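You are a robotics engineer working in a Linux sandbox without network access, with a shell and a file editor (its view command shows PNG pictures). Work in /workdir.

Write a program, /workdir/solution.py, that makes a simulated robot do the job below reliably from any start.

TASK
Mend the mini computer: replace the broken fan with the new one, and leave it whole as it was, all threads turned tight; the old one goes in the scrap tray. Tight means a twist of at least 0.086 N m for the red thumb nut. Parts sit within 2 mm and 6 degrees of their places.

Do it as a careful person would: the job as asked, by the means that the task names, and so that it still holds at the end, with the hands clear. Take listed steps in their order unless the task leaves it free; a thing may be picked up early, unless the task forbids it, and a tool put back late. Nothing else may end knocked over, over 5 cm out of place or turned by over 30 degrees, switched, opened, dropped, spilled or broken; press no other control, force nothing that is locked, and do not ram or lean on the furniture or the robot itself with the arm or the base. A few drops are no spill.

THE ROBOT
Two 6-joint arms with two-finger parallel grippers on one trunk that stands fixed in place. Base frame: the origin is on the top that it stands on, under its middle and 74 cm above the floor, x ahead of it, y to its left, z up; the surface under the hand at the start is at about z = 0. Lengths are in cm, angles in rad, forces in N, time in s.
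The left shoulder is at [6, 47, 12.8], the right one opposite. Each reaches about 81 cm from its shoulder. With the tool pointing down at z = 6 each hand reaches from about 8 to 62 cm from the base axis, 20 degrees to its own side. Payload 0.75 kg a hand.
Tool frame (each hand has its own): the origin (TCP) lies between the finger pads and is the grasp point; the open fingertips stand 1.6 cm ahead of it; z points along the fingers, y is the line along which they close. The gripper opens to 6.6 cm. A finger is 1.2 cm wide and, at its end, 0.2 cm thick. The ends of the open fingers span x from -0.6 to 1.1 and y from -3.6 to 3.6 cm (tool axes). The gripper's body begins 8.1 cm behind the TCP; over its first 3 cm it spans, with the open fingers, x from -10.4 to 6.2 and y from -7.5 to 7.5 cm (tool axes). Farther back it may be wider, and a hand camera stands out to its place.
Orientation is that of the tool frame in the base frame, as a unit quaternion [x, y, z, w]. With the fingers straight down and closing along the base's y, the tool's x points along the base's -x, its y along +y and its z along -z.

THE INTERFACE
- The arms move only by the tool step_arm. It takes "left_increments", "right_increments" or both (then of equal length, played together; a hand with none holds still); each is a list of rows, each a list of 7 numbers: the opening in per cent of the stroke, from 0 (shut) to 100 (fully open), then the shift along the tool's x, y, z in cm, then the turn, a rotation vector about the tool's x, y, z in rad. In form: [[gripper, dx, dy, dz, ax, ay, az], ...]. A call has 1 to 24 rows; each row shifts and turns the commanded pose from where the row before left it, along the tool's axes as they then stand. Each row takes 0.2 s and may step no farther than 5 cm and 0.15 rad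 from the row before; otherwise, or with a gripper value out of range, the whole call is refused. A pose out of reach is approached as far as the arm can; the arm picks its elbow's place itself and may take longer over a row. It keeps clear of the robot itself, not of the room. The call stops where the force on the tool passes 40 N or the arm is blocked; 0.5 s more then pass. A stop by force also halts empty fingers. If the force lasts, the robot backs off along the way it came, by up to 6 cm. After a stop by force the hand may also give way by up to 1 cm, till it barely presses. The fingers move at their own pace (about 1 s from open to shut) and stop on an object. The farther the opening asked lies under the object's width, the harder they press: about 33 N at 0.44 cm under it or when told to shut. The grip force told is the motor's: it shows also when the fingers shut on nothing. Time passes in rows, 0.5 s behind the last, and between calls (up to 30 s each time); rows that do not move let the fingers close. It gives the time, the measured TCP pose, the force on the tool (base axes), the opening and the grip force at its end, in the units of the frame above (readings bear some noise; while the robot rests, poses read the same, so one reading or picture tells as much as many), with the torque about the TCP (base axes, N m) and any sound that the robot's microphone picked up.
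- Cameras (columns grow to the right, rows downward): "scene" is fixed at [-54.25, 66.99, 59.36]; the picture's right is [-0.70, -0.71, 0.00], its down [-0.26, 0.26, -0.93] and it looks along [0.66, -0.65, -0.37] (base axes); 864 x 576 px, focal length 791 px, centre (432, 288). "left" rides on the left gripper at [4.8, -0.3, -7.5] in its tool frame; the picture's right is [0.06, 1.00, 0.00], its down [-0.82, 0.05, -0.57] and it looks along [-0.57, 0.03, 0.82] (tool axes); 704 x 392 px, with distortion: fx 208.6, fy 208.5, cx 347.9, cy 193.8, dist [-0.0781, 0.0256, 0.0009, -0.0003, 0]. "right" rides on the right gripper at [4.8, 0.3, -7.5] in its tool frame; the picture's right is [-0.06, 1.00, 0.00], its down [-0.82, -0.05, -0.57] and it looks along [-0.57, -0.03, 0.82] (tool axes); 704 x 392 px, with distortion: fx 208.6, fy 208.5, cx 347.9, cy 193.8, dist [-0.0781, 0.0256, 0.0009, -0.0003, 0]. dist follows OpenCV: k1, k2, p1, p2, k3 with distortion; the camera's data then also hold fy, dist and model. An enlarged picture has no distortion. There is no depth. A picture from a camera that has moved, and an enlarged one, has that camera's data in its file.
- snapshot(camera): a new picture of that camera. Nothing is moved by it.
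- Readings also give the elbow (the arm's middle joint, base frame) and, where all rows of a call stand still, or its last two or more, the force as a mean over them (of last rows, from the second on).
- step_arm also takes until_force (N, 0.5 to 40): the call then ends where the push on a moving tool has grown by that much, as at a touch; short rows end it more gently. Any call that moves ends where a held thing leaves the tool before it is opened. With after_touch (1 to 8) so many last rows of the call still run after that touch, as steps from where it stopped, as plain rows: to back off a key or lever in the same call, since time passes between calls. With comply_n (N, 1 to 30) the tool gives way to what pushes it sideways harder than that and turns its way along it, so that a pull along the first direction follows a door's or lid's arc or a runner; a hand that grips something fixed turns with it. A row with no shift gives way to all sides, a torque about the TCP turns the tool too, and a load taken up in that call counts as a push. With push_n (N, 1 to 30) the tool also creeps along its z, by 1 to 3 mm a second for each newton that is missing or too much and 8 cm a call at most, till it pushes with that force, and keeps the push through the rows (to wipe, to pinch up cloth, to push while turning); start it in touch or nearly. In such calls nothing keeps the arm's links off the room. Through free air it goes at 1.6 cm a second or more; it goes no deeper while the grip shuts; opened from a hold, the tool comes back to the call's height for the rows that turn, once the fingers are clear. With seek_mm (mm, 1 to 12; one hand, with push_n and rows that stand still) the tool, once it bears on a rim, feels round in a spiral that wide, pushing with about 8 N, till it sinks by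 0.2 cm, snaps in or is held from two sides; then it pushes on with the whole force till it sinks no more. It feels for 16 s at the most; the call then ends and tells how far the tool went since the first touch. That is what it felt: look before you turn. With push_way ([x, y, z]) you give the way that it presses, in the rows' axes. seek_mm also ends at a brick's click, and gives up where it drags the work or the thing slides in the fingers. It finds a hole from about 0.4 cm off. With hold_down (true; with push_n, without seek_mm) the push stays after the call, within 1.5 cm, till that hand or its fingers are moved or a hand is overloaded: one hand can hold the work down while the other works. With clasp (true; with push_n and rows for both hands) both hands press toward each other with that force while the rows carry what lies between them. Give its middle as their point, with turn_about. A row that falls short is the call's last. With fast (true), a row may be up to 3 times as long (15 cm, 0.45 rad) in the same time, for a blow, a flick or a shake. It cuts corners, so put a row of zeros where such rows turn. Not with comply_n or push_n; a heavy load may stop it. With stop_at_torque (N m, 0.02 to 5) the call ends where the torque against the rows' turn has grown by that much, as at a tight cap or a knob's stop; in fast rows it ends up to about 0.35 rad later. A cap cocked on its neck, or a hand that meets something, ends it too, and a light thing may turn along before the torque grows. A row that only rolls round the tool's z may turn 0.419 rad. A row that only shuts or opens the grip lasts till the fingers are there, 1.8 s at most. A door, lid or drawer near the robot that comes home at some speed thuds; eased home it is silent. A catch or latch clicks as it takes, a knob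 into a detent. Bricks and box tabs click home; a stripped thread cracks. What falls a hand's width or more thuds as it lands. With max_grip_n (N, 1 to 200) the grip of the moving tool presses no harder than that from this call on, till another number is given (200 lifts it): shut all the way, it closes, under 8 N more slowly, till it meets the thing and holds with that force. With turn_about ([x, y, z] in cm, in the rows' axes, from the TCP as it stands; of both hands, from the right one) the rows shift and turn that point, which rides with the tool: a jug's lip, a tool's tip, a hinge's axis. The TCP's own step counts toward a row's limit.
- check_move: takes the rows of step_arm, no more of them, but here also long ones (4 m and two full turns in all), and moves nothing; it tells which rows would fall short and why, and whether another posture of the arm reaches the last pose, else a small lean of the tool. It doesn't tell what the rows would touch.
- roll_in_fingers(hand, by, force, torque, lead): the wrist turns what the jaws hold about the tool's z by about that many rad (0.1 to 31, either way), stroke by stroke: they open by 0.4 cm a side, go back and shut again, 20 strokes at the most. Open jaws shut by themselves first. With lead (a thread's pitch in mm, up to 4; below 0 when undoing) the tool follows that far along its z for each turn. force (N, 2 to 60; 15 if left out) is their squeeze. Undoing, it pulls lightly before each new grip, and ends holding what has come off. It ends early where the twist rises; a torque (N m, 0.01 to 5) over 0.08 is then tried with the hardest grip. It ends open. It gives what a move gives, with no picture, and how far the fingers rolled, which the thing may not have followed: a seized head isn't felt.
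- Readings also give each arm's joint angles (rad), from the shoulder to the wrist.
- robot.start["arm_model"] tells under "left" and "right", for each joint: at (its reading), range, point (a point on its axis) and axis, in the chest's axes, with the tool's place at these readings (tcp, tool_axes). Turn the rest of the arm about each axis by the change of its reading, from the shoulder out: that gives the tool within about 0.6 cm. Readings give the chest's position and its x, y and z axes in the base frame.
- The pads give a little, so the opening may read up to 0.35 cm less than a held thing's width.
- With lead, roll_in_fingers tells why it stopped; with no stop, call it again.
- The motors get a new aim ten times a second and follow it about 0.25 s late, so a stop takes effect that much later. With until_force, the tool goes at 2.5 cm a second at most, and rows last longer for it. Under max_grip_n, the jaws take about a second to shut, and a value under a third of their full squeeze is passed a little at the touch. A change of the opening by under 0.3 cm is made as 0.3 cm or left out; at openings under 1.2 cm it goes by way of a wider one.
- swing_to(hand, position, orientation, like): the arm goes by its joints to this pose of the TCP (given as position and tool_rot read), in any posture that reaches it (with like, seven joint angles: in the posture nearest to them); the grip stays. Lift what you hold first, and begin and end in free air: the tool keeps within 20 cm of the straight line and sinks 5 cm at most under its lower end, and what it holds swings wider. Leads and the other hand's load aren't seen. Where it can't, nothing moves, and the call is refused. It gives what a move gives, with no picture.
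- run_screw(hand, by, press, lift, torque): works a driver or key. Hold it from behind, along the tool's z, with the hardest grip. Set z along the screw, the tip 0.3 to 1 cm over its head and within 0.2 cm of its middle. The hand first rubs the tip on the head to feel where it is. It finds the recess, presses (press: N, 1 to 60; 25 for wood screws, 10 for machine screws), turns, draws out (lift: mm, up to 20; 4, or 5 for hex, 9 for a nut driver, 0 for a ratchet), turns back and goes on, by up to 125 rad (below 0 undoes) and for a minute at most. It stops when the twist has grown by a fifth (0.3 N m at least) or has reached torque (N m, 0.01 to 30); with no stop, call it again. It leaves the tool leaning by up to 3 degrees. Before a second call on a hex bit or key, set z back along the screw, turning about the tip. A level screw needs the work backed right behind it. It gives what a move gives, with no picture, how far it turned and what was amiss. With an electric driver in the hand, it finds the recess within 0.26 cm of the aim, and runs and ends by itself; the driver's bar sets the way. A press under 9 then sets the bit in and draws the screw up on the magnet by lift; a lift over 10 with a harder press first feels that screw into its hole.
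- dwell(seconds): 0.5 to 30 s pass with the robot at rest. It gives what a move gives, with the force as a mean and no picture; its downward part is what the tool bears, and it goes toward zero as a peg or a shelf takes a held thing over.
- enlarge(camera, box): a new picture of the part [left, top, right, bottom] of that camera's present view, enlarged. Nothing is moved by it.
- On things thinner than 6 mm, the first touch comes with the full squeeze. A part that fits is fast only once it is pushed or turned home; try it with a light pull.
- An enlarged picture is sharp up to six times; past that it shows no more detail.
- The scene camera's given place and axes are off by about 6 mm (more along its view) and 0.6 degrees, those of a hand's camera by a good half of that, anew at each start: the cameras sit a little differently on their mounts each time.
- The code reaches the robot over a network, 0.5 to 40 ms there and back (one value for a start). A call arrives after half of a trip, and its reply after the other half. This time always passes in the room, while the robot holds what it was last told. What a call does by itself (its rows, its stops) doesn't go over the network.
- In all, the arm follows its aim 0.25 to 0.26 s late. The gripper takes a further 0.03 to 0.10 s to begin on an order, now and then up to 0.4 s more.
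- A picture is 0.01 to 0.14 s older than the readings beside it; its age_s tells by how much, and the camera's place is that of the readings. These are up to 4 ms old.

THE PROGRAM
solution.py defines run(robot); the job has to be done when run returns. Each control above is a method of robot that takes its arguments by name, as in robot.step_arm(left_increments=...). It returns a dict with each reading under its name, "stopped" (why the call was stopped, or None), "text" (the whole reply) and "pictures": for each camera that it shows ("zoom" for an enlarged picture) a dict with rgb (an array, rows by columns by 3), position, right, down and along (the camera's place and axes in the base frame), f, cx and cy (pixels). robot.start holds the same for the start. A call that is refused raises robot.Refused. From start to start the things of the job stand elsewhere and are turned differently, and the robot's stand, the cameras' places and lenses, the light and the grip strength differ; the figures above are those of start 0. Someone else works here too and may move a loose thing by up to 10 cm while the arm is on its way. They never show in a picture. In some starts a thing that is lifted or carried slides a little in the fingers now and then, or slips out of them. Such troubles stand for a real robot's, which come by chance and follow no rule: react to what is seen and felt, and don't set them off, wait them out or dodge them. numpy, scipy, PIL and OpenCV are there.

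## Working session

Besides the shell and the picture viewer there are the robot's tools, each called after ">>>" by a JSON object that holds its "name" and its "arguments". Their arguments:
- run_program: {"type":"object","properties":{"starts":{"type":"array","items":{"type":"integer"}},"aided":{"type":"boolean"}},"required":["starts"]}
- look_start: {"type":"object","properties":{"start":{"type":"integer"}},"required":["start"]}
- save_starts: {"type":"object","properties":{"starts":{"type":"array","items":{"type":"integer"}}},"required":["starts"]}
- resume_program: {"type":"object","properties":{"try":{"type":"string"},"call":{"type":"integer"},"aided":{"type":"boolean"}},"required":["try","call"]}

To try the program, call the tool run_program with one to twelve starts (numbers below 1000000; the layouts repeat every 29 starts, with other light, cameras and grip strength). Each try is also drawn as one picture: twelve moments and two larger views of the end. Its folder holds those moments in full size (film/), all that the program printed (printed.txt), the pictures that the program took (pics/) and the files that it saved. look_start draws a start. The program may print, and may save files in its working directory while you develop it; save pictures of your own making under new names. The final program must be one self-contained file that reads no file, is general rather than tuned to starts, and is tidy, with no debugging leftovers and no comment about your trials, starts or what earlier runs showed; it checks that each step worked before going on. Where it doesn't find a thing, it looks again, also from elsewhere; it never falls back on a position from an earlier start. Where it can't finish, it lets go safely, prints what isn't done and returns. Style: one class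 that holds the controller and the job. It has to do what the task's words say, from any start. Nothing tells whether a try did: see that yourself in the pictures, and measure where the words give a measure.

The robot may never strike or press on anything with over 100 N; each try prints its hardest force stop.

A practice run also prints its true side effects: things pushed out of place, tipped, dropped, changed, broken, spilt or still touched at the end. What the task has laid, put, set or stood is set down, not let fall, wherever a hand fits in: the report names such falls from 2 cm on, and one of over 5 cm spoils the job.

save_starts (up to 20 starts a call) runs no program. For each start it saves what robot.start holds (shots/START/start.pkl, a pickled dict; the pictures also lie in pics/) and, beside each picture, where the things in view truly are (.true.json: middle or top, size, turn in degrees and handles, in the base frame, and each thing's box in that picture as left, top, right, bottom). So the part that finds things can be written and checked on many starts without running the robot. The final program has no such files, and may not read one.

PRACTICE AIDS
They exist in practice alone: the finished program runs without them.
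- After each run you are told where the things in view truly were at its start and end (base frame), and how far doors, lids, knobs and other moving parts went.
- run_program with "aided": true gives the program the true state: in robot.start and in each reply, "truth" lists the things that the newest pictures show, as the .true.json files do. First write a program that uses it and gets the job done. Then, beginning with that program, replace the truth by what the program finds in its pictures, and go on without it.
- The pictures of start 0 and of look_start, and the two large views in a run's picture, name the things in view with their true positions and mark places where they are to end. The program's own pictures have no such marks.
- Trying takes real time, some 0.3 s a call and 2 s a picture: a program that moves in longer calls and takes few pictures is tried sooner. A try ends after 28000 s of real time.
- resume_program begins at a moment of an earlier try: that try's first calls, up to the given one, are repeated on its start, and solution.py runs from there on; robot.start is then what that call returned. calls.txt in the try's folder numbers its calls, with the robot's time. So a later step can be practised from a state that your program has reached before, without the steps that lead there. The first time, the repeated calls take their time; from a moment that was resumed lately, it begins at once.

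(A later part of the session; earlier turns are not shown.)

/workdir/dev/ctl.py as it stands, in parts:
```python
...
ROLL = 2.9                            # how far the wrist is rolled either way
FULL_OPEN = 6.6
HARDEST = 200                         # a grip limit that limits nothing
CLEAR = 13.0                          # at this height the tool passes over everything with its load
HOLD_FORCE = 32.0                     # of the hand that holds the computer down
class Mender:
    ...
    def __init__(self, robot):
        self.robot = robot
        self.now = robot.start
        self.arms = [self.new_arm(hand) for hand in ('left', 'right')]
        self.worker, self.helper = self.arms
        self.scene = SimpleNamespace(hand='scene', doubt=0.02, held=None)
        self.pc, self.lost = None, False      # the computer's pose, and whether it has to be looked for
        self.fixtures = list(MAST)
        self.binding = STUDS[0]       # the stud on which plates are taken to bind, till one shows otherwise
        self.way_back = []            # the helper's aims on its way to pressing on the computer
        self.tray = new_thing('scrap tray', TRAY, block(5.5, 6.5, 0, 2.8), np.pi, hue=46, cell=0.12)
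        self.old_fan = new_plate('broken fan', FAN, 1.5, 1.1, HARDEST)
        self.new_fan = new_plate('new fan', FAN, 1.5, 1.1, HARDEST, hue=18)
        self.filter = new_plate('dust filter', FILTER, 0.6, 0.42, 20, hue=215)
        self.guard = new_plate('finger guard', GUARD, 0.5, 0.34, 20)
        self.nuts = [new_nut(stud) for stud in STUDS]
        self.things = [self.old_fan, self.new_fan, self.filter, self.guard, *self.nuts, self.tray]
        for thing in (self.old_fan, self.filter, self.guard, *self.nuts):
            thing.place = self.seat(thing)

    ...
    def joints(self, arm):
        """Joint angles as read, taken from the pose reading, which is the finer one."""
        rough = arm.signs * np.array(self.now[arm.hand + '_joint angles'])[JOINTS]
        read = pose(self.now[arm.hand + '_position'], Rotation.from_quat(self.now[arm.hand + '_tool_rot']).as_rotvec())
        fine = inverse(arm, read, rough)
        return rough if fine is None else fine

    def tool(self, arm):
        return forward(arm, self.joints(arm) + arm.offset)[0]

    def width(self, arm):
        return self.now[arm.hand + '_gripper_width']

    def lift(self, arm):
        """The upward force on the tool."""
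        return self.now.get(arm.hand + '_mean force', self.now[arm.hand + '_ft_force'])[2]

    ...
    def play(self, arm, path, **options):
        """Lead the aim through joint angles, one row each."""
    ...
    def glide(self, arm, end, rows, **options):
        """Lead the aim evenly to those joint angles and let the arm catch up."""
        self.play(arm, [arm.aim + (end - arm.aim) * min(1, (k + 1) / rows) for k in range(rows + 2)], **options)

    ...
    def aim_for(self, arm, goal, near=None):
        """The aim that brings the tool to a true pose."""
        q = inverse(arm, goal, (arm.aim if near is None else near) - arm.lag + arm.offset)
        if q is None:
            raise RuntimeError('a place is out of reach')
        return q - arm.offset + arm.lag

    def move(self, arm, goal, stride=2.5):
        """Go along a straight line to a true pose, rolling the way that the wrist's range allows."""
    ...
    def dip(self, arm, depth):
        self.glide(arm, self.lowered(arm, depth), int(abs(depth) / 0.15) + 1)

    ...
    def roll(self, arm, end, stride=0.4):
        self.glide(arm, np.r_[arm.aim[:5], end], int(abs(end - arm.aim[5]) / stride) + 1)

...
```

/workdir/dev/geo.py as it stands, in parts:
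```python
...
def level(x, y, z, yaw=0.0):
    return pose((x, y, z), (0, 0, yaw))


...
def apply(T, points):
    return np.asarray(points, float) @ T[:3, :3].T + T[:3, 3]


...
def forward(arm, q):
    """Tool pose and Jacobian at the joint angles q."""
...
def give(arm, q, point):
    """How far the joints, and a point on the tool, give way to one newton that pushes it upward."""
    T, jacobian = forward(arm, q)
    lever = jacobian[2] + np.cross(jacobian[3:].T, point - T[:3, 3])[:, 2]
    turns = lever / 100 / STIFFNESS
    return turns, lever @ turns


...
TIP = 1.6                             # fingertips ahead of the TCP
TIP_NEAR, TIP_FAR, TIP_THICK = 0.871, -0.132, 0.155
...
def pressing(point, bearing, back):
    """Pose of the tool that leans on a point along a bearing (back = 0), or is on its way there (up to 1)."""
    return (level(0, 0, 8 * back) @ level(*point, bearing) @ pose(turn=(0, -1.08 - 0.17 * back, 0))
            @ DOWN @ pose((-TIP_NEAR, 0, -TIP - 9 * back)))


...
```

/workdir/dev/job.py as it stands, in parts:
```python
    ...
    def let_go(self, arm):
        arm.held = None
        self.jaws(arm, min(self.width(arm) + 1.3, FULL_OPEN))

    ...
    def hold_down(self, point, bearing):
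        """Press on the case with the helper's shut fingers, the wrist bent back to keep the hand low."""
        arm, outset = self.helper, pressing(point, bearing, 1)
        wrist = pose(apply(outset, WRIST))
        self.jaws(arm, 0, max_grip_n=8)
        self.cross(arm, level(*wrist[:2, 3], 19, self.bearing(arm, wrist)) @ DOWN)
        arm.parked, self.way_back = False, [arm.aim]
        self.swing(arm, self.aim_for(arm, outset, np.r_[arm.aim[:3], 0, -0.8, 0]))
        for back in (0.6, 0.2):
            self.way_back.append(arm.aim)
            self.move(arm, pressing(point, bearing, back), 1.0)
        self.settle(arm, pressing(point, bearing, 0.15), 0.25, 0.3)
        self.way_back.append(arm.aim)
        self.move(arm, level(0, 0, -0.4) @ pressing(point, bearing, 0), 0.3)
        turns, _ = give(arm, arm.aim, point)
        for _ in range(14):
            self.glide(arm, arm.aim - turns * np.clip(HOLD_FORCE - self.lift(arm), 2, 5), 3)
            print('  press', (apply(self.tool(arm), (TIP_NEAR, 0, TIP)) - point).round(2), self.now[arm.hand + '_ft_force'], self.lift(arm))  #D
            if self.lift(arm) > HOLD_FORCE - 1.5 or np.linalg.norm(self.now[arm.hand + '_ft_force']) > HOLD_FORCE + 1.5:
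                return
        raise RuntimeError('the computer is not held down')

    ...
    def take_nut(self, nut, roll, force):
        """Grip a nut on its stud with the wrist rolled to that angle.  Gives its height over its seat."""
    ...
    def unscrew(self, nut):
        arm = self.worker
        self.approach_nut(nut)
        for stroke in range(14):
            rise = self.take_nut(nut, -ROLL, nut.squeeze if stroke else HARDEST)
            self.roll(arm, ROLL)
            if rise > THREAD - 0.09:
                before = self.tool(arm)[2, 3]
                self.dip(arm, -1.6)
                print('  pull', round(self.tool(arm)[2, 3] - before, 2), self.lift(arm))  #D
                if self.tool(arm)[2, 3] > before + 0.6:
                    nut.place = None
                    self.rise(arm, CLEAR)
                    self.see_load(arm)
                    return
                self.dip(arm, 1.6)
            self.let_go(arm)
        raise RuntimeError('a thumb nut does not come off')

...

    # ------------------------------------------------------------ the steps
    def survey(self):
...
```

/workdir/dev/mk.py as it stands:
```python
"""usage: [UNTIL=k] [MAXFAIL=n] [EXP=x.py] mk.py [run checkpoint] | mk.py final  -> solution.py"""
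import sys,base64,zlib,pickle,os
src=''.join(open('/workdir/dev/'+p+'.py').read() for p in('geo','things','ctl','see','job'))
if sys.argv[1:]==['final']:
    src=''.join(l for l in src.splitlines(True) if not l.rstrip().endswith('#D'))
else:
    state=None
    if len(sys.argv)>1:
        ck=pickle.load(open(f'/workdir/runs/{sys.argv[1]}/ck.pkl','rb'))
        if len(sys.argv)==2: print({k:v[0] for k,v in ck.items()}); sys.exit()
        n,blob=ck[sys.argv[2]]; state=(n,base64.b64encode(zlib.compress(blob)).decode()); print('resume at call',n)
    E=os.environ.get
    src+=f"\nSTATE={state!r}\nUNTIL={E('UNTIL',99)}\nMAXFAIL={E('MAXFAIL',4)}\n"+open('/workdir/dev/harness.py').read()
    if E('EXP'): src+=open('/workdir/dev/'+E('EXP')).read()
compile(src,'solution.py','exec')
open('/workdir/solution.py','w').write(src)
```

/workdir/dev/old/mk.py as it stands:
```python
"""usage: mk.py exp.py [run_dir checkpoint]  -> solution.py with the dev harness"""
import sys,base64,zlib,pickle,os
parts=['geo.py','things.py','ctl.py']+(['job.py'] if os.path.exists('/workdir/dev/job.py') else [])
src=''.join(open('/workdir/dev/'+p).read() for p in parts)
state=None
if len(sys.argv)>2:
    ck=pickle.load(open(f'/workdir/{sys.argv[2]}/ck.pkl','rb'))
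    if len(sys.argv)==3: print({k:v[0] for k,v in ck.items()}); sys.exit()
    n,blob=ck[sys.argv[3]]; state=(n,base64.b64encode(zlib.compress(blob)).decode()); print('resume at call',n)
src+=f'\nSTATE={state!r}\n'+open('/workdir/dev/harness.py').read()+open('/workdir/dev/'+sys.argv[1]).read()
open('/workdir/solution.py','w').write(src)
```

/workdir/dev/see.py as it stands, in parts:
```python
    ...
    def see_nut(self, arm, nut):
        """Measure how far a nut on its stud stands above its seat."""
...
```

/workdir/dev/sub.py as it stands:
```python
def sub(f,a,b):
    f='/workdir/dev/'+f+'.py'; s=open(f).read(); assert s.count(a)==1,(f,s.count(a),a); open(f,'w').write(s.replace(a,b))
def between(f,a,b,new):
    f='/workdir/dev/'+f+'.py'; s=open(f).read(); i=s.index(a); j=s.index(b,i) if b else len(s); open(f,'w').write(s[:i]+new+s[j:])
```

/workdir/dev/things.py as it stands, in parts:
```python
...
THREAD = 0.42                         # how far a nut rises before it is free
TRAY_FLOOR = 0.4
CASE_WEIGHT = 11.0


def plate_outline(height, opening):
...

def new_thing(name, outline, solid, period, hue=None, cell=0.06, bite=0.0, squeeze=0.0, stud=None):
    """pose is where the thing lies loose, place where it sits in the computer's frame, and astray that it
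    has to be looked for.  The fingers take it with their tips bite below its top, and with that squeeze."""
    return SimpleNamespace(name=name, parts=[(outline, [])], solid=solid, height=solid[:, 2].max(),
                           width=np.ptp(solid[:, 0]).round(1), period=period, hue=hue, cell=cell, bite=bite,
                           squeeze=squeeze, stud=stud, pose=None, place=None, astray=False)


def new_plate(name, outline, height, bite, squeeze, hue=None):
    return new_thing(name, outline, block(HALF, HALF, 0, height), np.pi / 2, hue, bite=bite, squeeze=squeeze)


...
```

>>> {"name": "resume_program", "arguments": {"try": "029_start13", "call": 57, "aided": true}}

```text
start 13: the program ran to its end; ended at 219 s after 108 calls; force stops 0; side effects: mc nut is still touched; picture: runs/030_start13/film.png
truly, at the start (base frame, cm): mini computer middle [22.1, 8.7, 4.4], turned -104.0 degrees; new fan middle [18.7, -8.7, 0.8], turned -28.0 degrees; dust filter middle [22.1, 8.7, 7.0], turned -104.0 degrees; finger guard middle [22.1, 8.7, 7.5], turned -104.0 degrees; red thumb nut middle [20.6, 11.2, 8.3], turned -104.0 degrees; red thumb nut middle [23.5, 6.3, 8.3], turned -104.0 degrees; broken fan middle [22.1, 8.7, 5.9], turned -104.0 degrees; scrap tray top [34.9, -15.4, 0.4], turned 165.0 degrees; scrap tray middle [34.9, -15.4, 1.4], turned 165.0 degrees; leaflet middle [55.8, 5.5, 13.3], turned -89.0 degrees
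truly, at the end (base frame, cm): mini computer middle [22.0, 8.7, 4.4], turned -104.0 degrees; new fan middle [18.7, -8.7, 0.8], turned -28.0 degrees; dust filter middle [22.0, 8.7, 7.0], turned -104.0 degrees; finger guard middle [22.0, 8.7, 7.5], turned -104.0 degrees; red thumb nut middle [20.5, 11.1, 8.3], turned -138.0 degrees; red thumb nut middle [23.5, 6.3, 8.3], turned -104.0 degrees; broken fan middle [22.0, 8.7, 5.9], turned -104.0 degrees; scrap tray top [34.9, -15.4, 0.4], turned 165.0 degrees; scrap tray middle [34.9, -15.4, 1.4], turned 165.0 degrees; leaflet middle [55.8, 5.5, 13.3], turned -89.0 degrees
7 [0.12, -0.16, 0.22] 1.46 
aim -0.2947 q -0.2789 read -0.278 lag -0.0167 [0.02, 0.06, 0.26] 1.46 
aim -0.3247 q -0.3113 read -0.311 lag -0.0137 [0.02, 0.09, 0.27] 1.46 [(-121.0, [20.6, 11.2, 8.3]), (-104.0, [23.5, 6.3, 8.3])]
aim -0.3547 q -0.3496 read -0.349 lag -0.0057 [0.19, -0.1, 0.25] 1.44 
aim -0.3847 q -0.3691 read -0.368 lag -0.0167 [-0.02, 0.09, 0.31] 1.46 
aim -0.4147 q -0.3994 read -0.400 lag -0.0147 [-0.14, 0.05, 0.25] 1.46 
aim -0.4447 q -0.4374 read -0.436 lag -0.0087 [0.11, 0.0, 0.24] 1.46 
aim -0.4747 q -0.4652 read -0.466 lag -0.0087 [-0.03, -0.1, 0.26] 1.47 [(-123.0, [20.6, 11.2, 8.3]), (-104.0, [23.5, 6.3, 8.3])]
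aim -0.5747 q -0.5666 read -0.567 lag -0.0077 [-0.05, 0.0, 0.12] 1.44 
aim -0.6747 q -0.6639 read -0.665 lag -0.0097 [0.1, 0.2, 0.2] 1.43 [(-123.0, [20.6, 11.2, 8.3]), (-104.0, [23.5, 6.3, 8.3])]
aim -0.7747 q -0.7575 read -0.759 lag -0.0157 [0.21, 0.19, 0.21] 1.42 
aim -0.8747 q -0.8657 read -0.866 lag -0.0087 [0.24, 0.19, 0.25] 1.4 [(-124.0, [20.6, 11.2, 8.3]), (-104.0, [23.5, 6.3, 8.3])]
aim -0.9747 q -0.9612 read -0.960 lag -0.0147 [0.16, -0.09, 0.36] 1.4 
aim -1.0747 q -1.0634 read -1.061 lag -0.0137 [0.15, 0.01, 0.42] 1.4 [(-134.0, [20.6, 11.2, 8.3]), (-104.0, [23.5, 6.3, 8.3])]
aim -1.1747 q -1.1589 read -1.159 lag -0.0157 [0.09, 0.12, 0.38] 1.4 
aim -1.2747 q -1.2647 read -1.262 lag -0.0127 [0.05, -0.11, 0.26] 1.36 [(-139.0, [20.6, 11.2, 8.3]), (-104.0, [23.5, 6.3, 8.3])]
aim -1.3747 q -1.3663 read -1.367 lag -0.0077 [-0.08, -0.15, 0.2] 1.33 
aim -1.4747 q -1.4638 read -1.463 lag -0.0117 [0.08, -0.04, 0.29] 1.3 [(-140.0, [20.6, 11.2, 8.3]), (-104.0, [23.5, 6.3, 8.3])]
undo
aim -1.4447 q -1.4537 read -1.454 lag 0.0093 [-0.17, 0.06, -0.2] 1.3 
aim -1.4147 q -1.4233 read -1.424 lag 0.0093 [-0.07, 0.06, -0.23] 1.27 
aim -1.3847 q -1.3919 read -1.393 lag 0.0083 [-0.03, 0.0, -0.24] 1.27 
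aim -1.3547 q -1.3705 read -1.370 lag 0.0153 [-0.03, -0.01, -0.23] 1.26 
aim -1.3247 q -1.3414 read -1.340 lag 0.0153 [-0.06, -0.03, -0.2] 1.25 [(-139.0, [20.6, 11.2, 8.3]), (-104.0, [23.5, 6.3, 8.3])]
aim -1.2947 q -1.3088 read -1.307 lag 0.0123 [-0.07, 0.0, -0.24] 1.23 
aim -1.2647 q -1.2795 read -1.279 lag 0.0143 [-0.05, -0.02, -0.23] 1.23 
aim -1.2347 q -1.2380 read -1.239 lag 0.0043 [0.06, 0.04, -0.08] 1.2 
aim -1.2047 q -1.2122 read -1.210 lag 0.0053 [-0.06, 0.01, -0.07] 1.17 
aim -1.1747 q -1.1821 read -1.180 lag 0.0053 [-0.04, 0.02, -0.05] 1.13 [(-138.0, [20.5, 11.1, 8.3]), (-104.0, [23.5, 6.3, 8.3])]
CK end call 165 t 218.9 real 252
```

```bash
cd /workdir; cat runs/030*/printed.txt | cut -c1-900
```

```text
 pc 0 0.97 [22.434  9.181  7.75 ] [-104.809    0.097]
  settle 1 [ 0.7  1.   1.1 -0.4  0.6 -0.1]
 pc 1 0.98 [22.404  9.184  7.778] [-104.801    0.058]
  nut -0.01 0.84
  settle 2 [ 0.8 -0.5  1.6 -0.   0.4 -0.1]
  shut 1.46 32.8 [-0.9  0.5 18.2]
CK grip call 67 t 132.4 real 77
aim 0.0053 q 0.0080 read 0.007 lag -0.0017 [0.07, -0.1, 0.05] 1.46 [(-104.0, [20.6, 11.2, 8.3]), (-104.0, [23.5, 6.3, 8.3])]
t: 132.4
left_position: [20.66, 12.06, 9.96]
left_tool_rot: [0.524, 0.851, -0.015, -0.038]
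left_ft_force: [0.6, 0.4, 0.0]
left_mean force: [-0.19, 0.75, -0.21]
left_wrist_torque: [0.07, -0.1, 0.05]
left_gripper_width: 1.46
left_finger_force: 32.8
left_joint angles: [1.138, 0.175, 0.0, 1.787, 0.072, 1.229, 0.007]
left_elbow: [10.7, 36.9, 41.3]
right_position: [27.55, -41.04, 27.89]
right_tool_rot: [0.036, 0.999, -0.023, -0.011]
right_ft_force: [-0.4, 0.0, 0.5]
right_mean force: [-0.05, 0.13, -0.26]
right_wrist_torque: [0.02, 0.03, -0.04]
right_gripper_width: 6.6
right_finger_force: 0.1
right_joint angles: [0.302, -0.408, 0.0, 1.808, -0.037, 1.778, 0.367]
right_elbow: [-0.19, -48.9, 42.7]
left joints allow a turn about the tool's z of: [2.967, -2.967]
chest position: [-0.0, 0.02, 12.8]
chest axes: [[1.0, 0.0, 0.0], [0.0, 1.0, 0.0], [0.0, 0.0, 1.0]]
[{'name': 'mini computer', 'centre': [22.1, 8.7, 4.4], 'size': [16.0, 13.0, 8.8], 'yaw': -104.0, 'tilt': 0, 'foot_top_z': [0.0, 8.8]}, {'name': 'new fan', 'centre': [18.7, -8.7, 0.8], 'size': [5.0, 5.0, 1.5], 'yaw': -28.0, 'tilt': 0, 'foot_top_z': [0.0, 1.5]}, {'name': 'dust filter', 'centre': [22.1, 8.7, 7.0], 'size': [5.0, 5.0, 0.6], 'yaw': -104.0, 'tilt': 0, 'foot_top_z': [6.7, 7.3]}, {'name': 'finger guard', 'centre': [22.1, 8.7, 7.5], 'size': [5.0, 5.0, 0.5], 'yaw': -104.0, 'tilt': 0, 'foot_top_z': [7.3, 7.8]}, {'name': 'red thumb nut', 'centre': [20.6, 11.2, 8.3], 'size': [1.6, 1.6, 1.1], 'yaw': -104.0, 'tilt': 0, 'foot_top_z': [7.8, 8.9]}, {'name': 'red thumb nut', 'centre': [23.5, 6.3, 8.3], 'size': [1.6, 1.6, 1.1], 'yaw': -104.0, 'tilt': 0, 'foot_top_z': [7.8, 8.9]}, {'name': 'broken fan', 'centre': [22.1, 8.7, 5.9], 'size': [5.0, 5.0, 1.5], 'yaw': -104.0, 'tilt': 0, 'foot_top_z
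aim 0.0253 q 0.0131 read 0.012 lag 0.0133 [0.1, -0.03, -0.09] 1.46 
aim 0.0453 q 0.0344 read 0.035 lag 0.0103 [0.05, -0.08, -0.06] 1.46 
aim 0.0653 q 0.0589 read 0.059 lag 0.0063 [0.02, -0.05, -0.08] 1.46 
aim 0.0853 q 0.0815 read 0.082 lag 0.0033 [0.06, 0.22, -0.11] 1.46 [(-102.0, [20.6, 11.2, 8.3]), (-104.0, [23.5, 6.3, 8.3])]
aim 0.1053 q 0.0978 read 0.098 lag 0.0073 [0.14, 0.21, -0.1] 1.46 
aim 0.1253 q 0.1224 read 0.122 lag 0.0033 [0.05, 0.14, -0.12] 1.46 
aim 0.1453 q 0.1436 read 0.143 lag 0.0023 [-0.09, -0.08, -0.15] 1.46 
aim 0.1653 q 0.1555 read 0.155 lag 0.0103 [-0.09, 0.11, -0.11] 1.46 [(-98.0, [20.6, 11.2, 8.3]), (-104.0, [23.5, 6.3, 8.3])]
aim 0.1853 q 0.1773 read 0.176 lag 0.0093 [-0.02, 0.02, -0.09] 1.46 
aim 0.2053 q 0.1977 read 0.197 lag 0.0083 [-0.07, -0.04, -0.04] 1.46 
aim 0.2253 q 0.2245 read 0.222 lag 0.0033 [0.06, 0.1, -0.05] 1.46 
aim 0.2453 q 0.2403 read 0.239 lag 0.0063 [-0.11, -0.03, -0.13] 1.46 [(-94.0, [20.6, 11.2, 8.3]), (-104.0, [23.5, 6.3, 8.3])]
aim 0.2653 q 0.2596 read 0.260 lag 0.0053 [-0.09, -0.01, -0.13] 1.46 
aim 0.2853 q 0.2809 read 0.281 lag 0.0043 [-0.1, -0.03, -0.08] 1.46 
aim 0.3053 q 0.3058 read 0.305 lag 0.0003 [0.05, 0.17, -0.08] 1.46 
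aim 0.3253 q 0.3223 read 0.321 lag 0.0043 [-0.06, 0.11, -0.06] 1.46 [(-90.0, [20.6, 11.2, 8.3]), (-104.0, [23.5, 6.3, 8.3])]
aim 0.4253 q 0.4131 read 0.414 lag 0.0113 [-0.06, -0.01, -0.09] 1.46 
aim 0.5253 q 0.5151 read 0.515 lag 0.0103 [0.08, -0.09, -0.09] 1.46 [(-78.0, [20.6, 11.2, 8.3]), (-104.0, [23.5, 6.3, 8.3])]
aim 0.6253 q 0.6162 read 0.614 lag 0.0113 [0.04, -0.07, -0.09] 1.46 
aim 0.7253 q 0.7148 read 0.714 lag 0.0113 [0.1, -0.03, -0.08] 1.46 [(-67.0, [20.6, 11.2, 8.3]), (-104.0, [23.5, 6.3, 8.3])]
aim 0.8253 q 0.8167 read 0.817 lag 0.0083 [0.13, 0.0, -0.11] 1.46 
aim 0.9253 q 0.9165 read 0.915 lag 0.0103 [0.1, 0.02, -0.08] 1.46 [(-55.0, [20.6, 11.2, 8.3]), (-104.0, [23.5, 6.3, 8.3])]
back
aim 0.8253 q 0.8286 read 0.827 lag -0.0017 [0.02, -0.01, 0.07] 1.46 
aim 0.7253 q 0.7298 read 0.730 lag -0.0047 [0.06, -0.01, 0.02] 1.46 
aim 0.6253 q 0.6342 read 0.634 lag -0.0087 [-0.03, -0.03, 0.04] 1.46 
aim 0.5253 q 0.5288 read 0.531 lag -0.0057 [0.06, -0.07, 0.06] 1.46 
aim 0.4253 q 0.4274 read 0.429 lag -0.0037 [0.1, 0.01, 0.08] 1.46 
aim 0.3953 q 0.4069 read 0.405 lag -0.0097 [0.12, 0.06, 0.11] 1.46 
aim 0.3653 q 0.3739 read 0.374 lag -0.0087 [0.02, -0.11, 0.06] 1.46 
aim 0.3353 q 0.3409 read 0.340 lag -0.0047 [0.09, -0.05, 0.08] 1.46 
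aim 0.3053 q 0.3077 read 0.309 lag -0.0037 [0.15, 0.0, 0.06] 1.46 
aim 0.2753 q 0.2850 read 0.284 lag -0.0087 [-0.03, 0.15, 0.1] 1.46 [(-91.0, [20.6, 11.2, 8.3]), (-104.0, [23.5, 6.3, 8.3])]
aim 0.2453 q 0.2537 read 0.253 lag -0.0077 [0.11, -0.01, 0.11] 1.46 
aim 0.2153 q 0.2286 read 0.229 lag -0.0137 [-0.03, -0.1, 0.15] 1.46 
aim 0.1853 q 0.1990 read 0.197 lag -0.0117 [0.08, -0.04, 0.12] 1.46 
aim 0.1553 q 0.1665 read 0.168 lag -0.0127 [-0.01, 0.17, 0.11] 1.46 
aim 0.1253 q 0.1332 read 0.133 lag -0.0077 [0.09, -0.02, 0.17] 1.46 [(-100.0, [20.6, 11.2, 8.3]), (-104.0, [23.5, 6.3, 8.3])]
aim 0.0953 q 0.1123 read 0.110 lag -0.0147 [0.03, 0.12, 0.15] 1.46 
aim 0.0653 q 0.0750 read 0.075 lag -0.0097 [0.04, -0.11, 0.1] 1.46 
aim 0.0353 q 0.0529 read 0.052 lag -0.0167 [-0.11, 0.03, 0.16] 1.46 
aim 0.0053 q 0.0144 read 0.014 lag -0.0087 [0.1, 0.12, 0.17] 1.46 
aim -0.0247 q -0.0086 read -0.007 lag -0.0177 [-0.07, 0.19, 0.18] 1.46 [(-107.0, [20.6, 11.2, 8.3]), (-104.0, [23.5, 6.3, 8.3])]
aim -0.0547 q -0.0455 read -0.045 lag -0.0097 [0.04, -0.12, 0.17] 1.46 
aim -0.0847 q -0.0674 read -0.070 lag -0.0147 [-0.13, 0.05, 0.25] 1.46 
aim -0.1147 q -0.1038 read -0.103 lag -0.0117 [0.12, -0.07, 0.14] 1.46 
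aim -0.1447 q -0.1305 read -0.131 lag -0.0137 [-0.17, -0.05, 0.21] 1.46 
aim -0.1747 q -0.1666 read -0.166 lag -0.0087 [0.15, 0.17, 0.18] 1.46 [(-115.0, [20.6, 11.2, 8.3]), (-104.0, [23.5, 6.3, 8.3])]
aim -0.2047 q -0.1839 read -0.185 lag -0.0197 [-0.01, 0.15, 0.22] 1.46 
aim -0.2347 q -0.2240 read -0.223 lag -0.0117 [0.14, 0.03, 0.21] 1.46 
aim -0.2647 q -0.2577 read -0.257 lag -0.0077 [0.12, -0.16, 0.22] 1.46 
aim -0.2947 q -0.2789 read -0.278 lag -0.0167 [0.02, 0.06, 0.26] 1.46 
aim -0.3247 q -0.3113 read -0.311 lag -0.0137 [0.02, 0.09, 0.27] 1.46 [(-121.0, [20.6, 11.2, 8.3]), (-104.0, [23.5, 6.3, 8.3])]
aim -0.3547 q -0.3496 read -0.349 lag -0.0057 [0.19, -0.1, 0.25] 1.44 
aim -0.3847 q -0.3691 read -0.368 lag -0.0167 [-0.02, 0.09, 0.31] 1.46 
aim -0.4147 q -0.3994 read -0.400 lag -0.0147 [-0.14, 0.05, 0.25] 1.46 
aim -0.4447 q -0.4374 read -0.436 lag -0.0087 [0.11, 0.0, 0.24] 1.46 
aim -0.4747 q -0.4652 read -0.466 lag -0.0087 [-0.03, -0.1, 0.26] 1.47 [(-123.0, [20.6, 11.2, 8.3]), (-104.0, [23.5, 6.3, 8.3])]
aim -0.5747 q -0.5666 read -0.567 lag -0.0077 [-0.05, 0.0, 0.12] 1.44 
aim -0.6747 q -0.6639 read -0.665 lag -0.0097 [0.1, 0.2, 0.2] 1.43 [(-123.0, [20.6, 11.2, 8.3]), (-104.0, [23.5, 6.3, 8.3])]
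aim -0.7747 q -0.7575 read -0.759 lag -0.0157 [0.21, 0.19, 0.21] 1.42 
aim -0.8747 q -0.8657 read -0.866 lag -0.0087 [0.24, 0.19, 0.25] 1.4 [(-124.0, [20.6, 11.2, 8.3]), (-104.0, [23.5, 6.3, 8.3])]
aim -0.9747 q -0.9612 read -0.960 lag -0.0147 [0.16, -0.09, 0.36] 1.4 
aim -1.0747 q -1.0634 read -1.061 lag -0.0137 [0.15, 0.01, 0.42] 1.4 [(-134.0, [20.6, 11.2, 8.3]), (-104.0, [23.5, 6.3, 8.3])]
aim -1.1747 q -1.1589 read -1.159 lag -0.0157 [0.09, 0.12, 0.38] 1.4 
aim -1.2747 q -1.2647 read -1.262 lag -0.0127 [0.05, -0.11, 0.26] 1.36 [(-139.0, [20.6, 11.2, 8.3]), (-104.0, [23.5, 6.3, 8.3])]
aim -1.3747 q -1.3663 read -1.367 lag -0.0077 [-0.08, -0.15, 0.2] 1.33 
aim -1.4747 q -1.4638 read -1.463 lag -0.0117 [0.08, -0.04, 0.29] 1.3 [(-140.0, [20.6, 11.2, 8.3]), (-104.0, [23.5, 6.3, 8.3])]
undo
aim -1.4447 q -1.4537 read -1.454 lag 0.0093 [-0.17, 0.06, -0.2] 1.3 
aim -1.4147 q -1.4233 read -1.424 lag 0.0093 [-0.07, 0.06, -0.23] 1.27 
aim -1.3847 q -1.3919 read -1.393 lag 0.0083 [-0.03, 0.0, -0.24] 1.27 
aim -1.3547 q -1.3705 read -1.370 lag 0.0153 [-0.03, -0.01, -0.23] 1.26 
aim -1.3247 q -1.3414 read -1.340 lag 0.0153 [-0.06, -0.03, -0.2] 1.25 [(-139.0, [20.6, 11.2, 8.3]), (-104.0, [23.5, 6.3, 8.3])]
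aim -1.2947 q -1.3088 read -1.307 lag 0.0123 [-0.07, 0.0, -0.24] 1.23 
aim -1.2647 q -1.2795 read -1.279 lag 0.0143 [-0.05, -0.02, -0.23] 1.23 
aim -1.2347 q -1.2380 read -1.239 lag 0.0043 [0.06, 0.04, -0.08] 1.2 
aim -1.2047 q -1.2122 read -1.210 lag 0.0053 [-0.06, 0.01, -0.07] 1.17 
aim -1.1747 q -1.1821 read -1.180 lag 0.0053 [-0.04, 0.02, -0.05] 1.13 [(-138.0, [20.5, 11.1, 8.3]), (-104.0, [23.5, 6.3, 8.3])]
CK end call 165 t 218.9 real 252
```

```bash
cd /workdir
python3 - <<'EOF'
exec(open('/workdir/dev/sub.py').read())
between('job',"        for stroke in range(14):\n            rise = self.take_nut(nut, ROLL","    # ------------------------------------------------------------ the steps",'''        for _ in range(12):
            if self.take_nut(nut, ROLL, nut.squeeze) < 0.11:
                self.let_go(arm)
                return self.tighten(nut)
            self.dip(arm, 0.4)
            self.roll(arm, -ROLL)
            self.dip(arm, -0.4)
            self.let_go(arm)
        raise RuntimeError('a thumb nut does not go down its thread')

    def turn_on(self, angle):
        """Roll the worker's wrist the tightening way.  Gives the torque against it, friction included."""
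        arm = self.worker
        self.play(arm, [arm.aim - angle * np.eye(6)[5]] * 2)
        return -self.now[arm.hand + '_wrist_torque'] @ forward(arm, self.joints(arm))[0][:3, 2]

    def tighten(self, nut):
        """Turn a nut that is near its seat in small steps till its twist is well over what is asked."""
        arm = self.worker
        friction = [self.turn_on(0.12) for _ in range(10)][1:]
        print('  friction', np.round(friction, 2), np.mean(friction).round(3))  #D
        for _ in range(4):
            self.take_nut(nut, ROLL, HARDEST)
            twists, tight = [0.0], False
            while arm.aim[5] > 0.25 - ROLL and not tight:
                twists.append(self.turn_on(0.08 if twists[-1] > 0.05 else 0.25) - np.mean(friction))
                tight = np.mean(twists[-2:]) > 1.9 * TIGHT or min(twists[-7:]) > 1.2 * TIGHT
            print('  twists', np.round(twists, 2), self.width(arm))  #D
            self.let_go(arm)
            if tight:
                if self.see_nut(arm, nut) > 0.08:
                    raise RuntimeError('a thumb nut has jammed above its seat')
                print(f'Thumb nut tightened to about {np.mean(twists[-2:]):.2f} N m.')
                return
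        raise RuntimeError('a thumb nut does not get tight')

''')
sub('job',"-self.now[arm.hand + '_wrist_torque'] @ forward(arm, self.joints(arm))[0][:3, 2]","-forward(arm, self.joints(arm))[0][:3, 2] @ self.now[arm.hand + '_wrist_torque']")
sub('things',"TRAY_FLOOR = 0.4\n","TIGHT = 0.086                         # the least twist of a tight nut, N m\nTRAY_FLOOR = 0.4\n")
between('job',"        self.move(arm, level(0, 0, -0.4) @ pressing","            print('  press'",'''        goal, force = level(0, 0, -0.4) @ pressing(point, bearing, 0), 0.0
        self.move(arm, goal, 0.3)
        for _ in range(14):
            goal[:2, 3] -= 0.7 * (apply(self.tool(arm), (TIP_NEAR, 0, TIP)) - point)[:2]
            force += np.clip(HOLD_FORCE - self.lift(arm), 2, 5)
            q = self.aim_for(arm, goal)
            self.glide(arm, q - force * give(arm, q, point)[0], 3)
''')
sub('ctl',"0.6, 0.42, 20, hue","0.6, 0.42, hue"); sub('ctl',"0.5, 0.34, 20)","0.5, 0.34)")
sub('ctl',"FAN, 1.5, 1.1, HARDEST)","FAN, 1.5, 1.1)"); sub('ctl',"FAN, 1.5, 1.1, HARDEST, hue","FAN, 1.5, 1.1, hue")
sub('things','def new_plate(name, outline, height, bite, squeeze, hue=None):','def new_plate(name, outline, height, bite, hue=None):')
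sub('things',"hue, bite=bite, squeeze=squeeze)","hue, bite=bite)")
sub('things',"bite=0.0, squeeze=0.0, stud","bite=0.0, squeeze=HARDEST, stud")
sub('ctl',"HARDEST = 200                         # a grip limit that limits nothing\n","")
sub('things',"CASE_WEIGHT = 11.0\n","CASE_WEIGHT = 11.0\nHARDEST = 200                         # a grip limit that limits nothing\n")
EOF
UNTIL=1 python3 dev/mk.py
```

```text
(no output)
```

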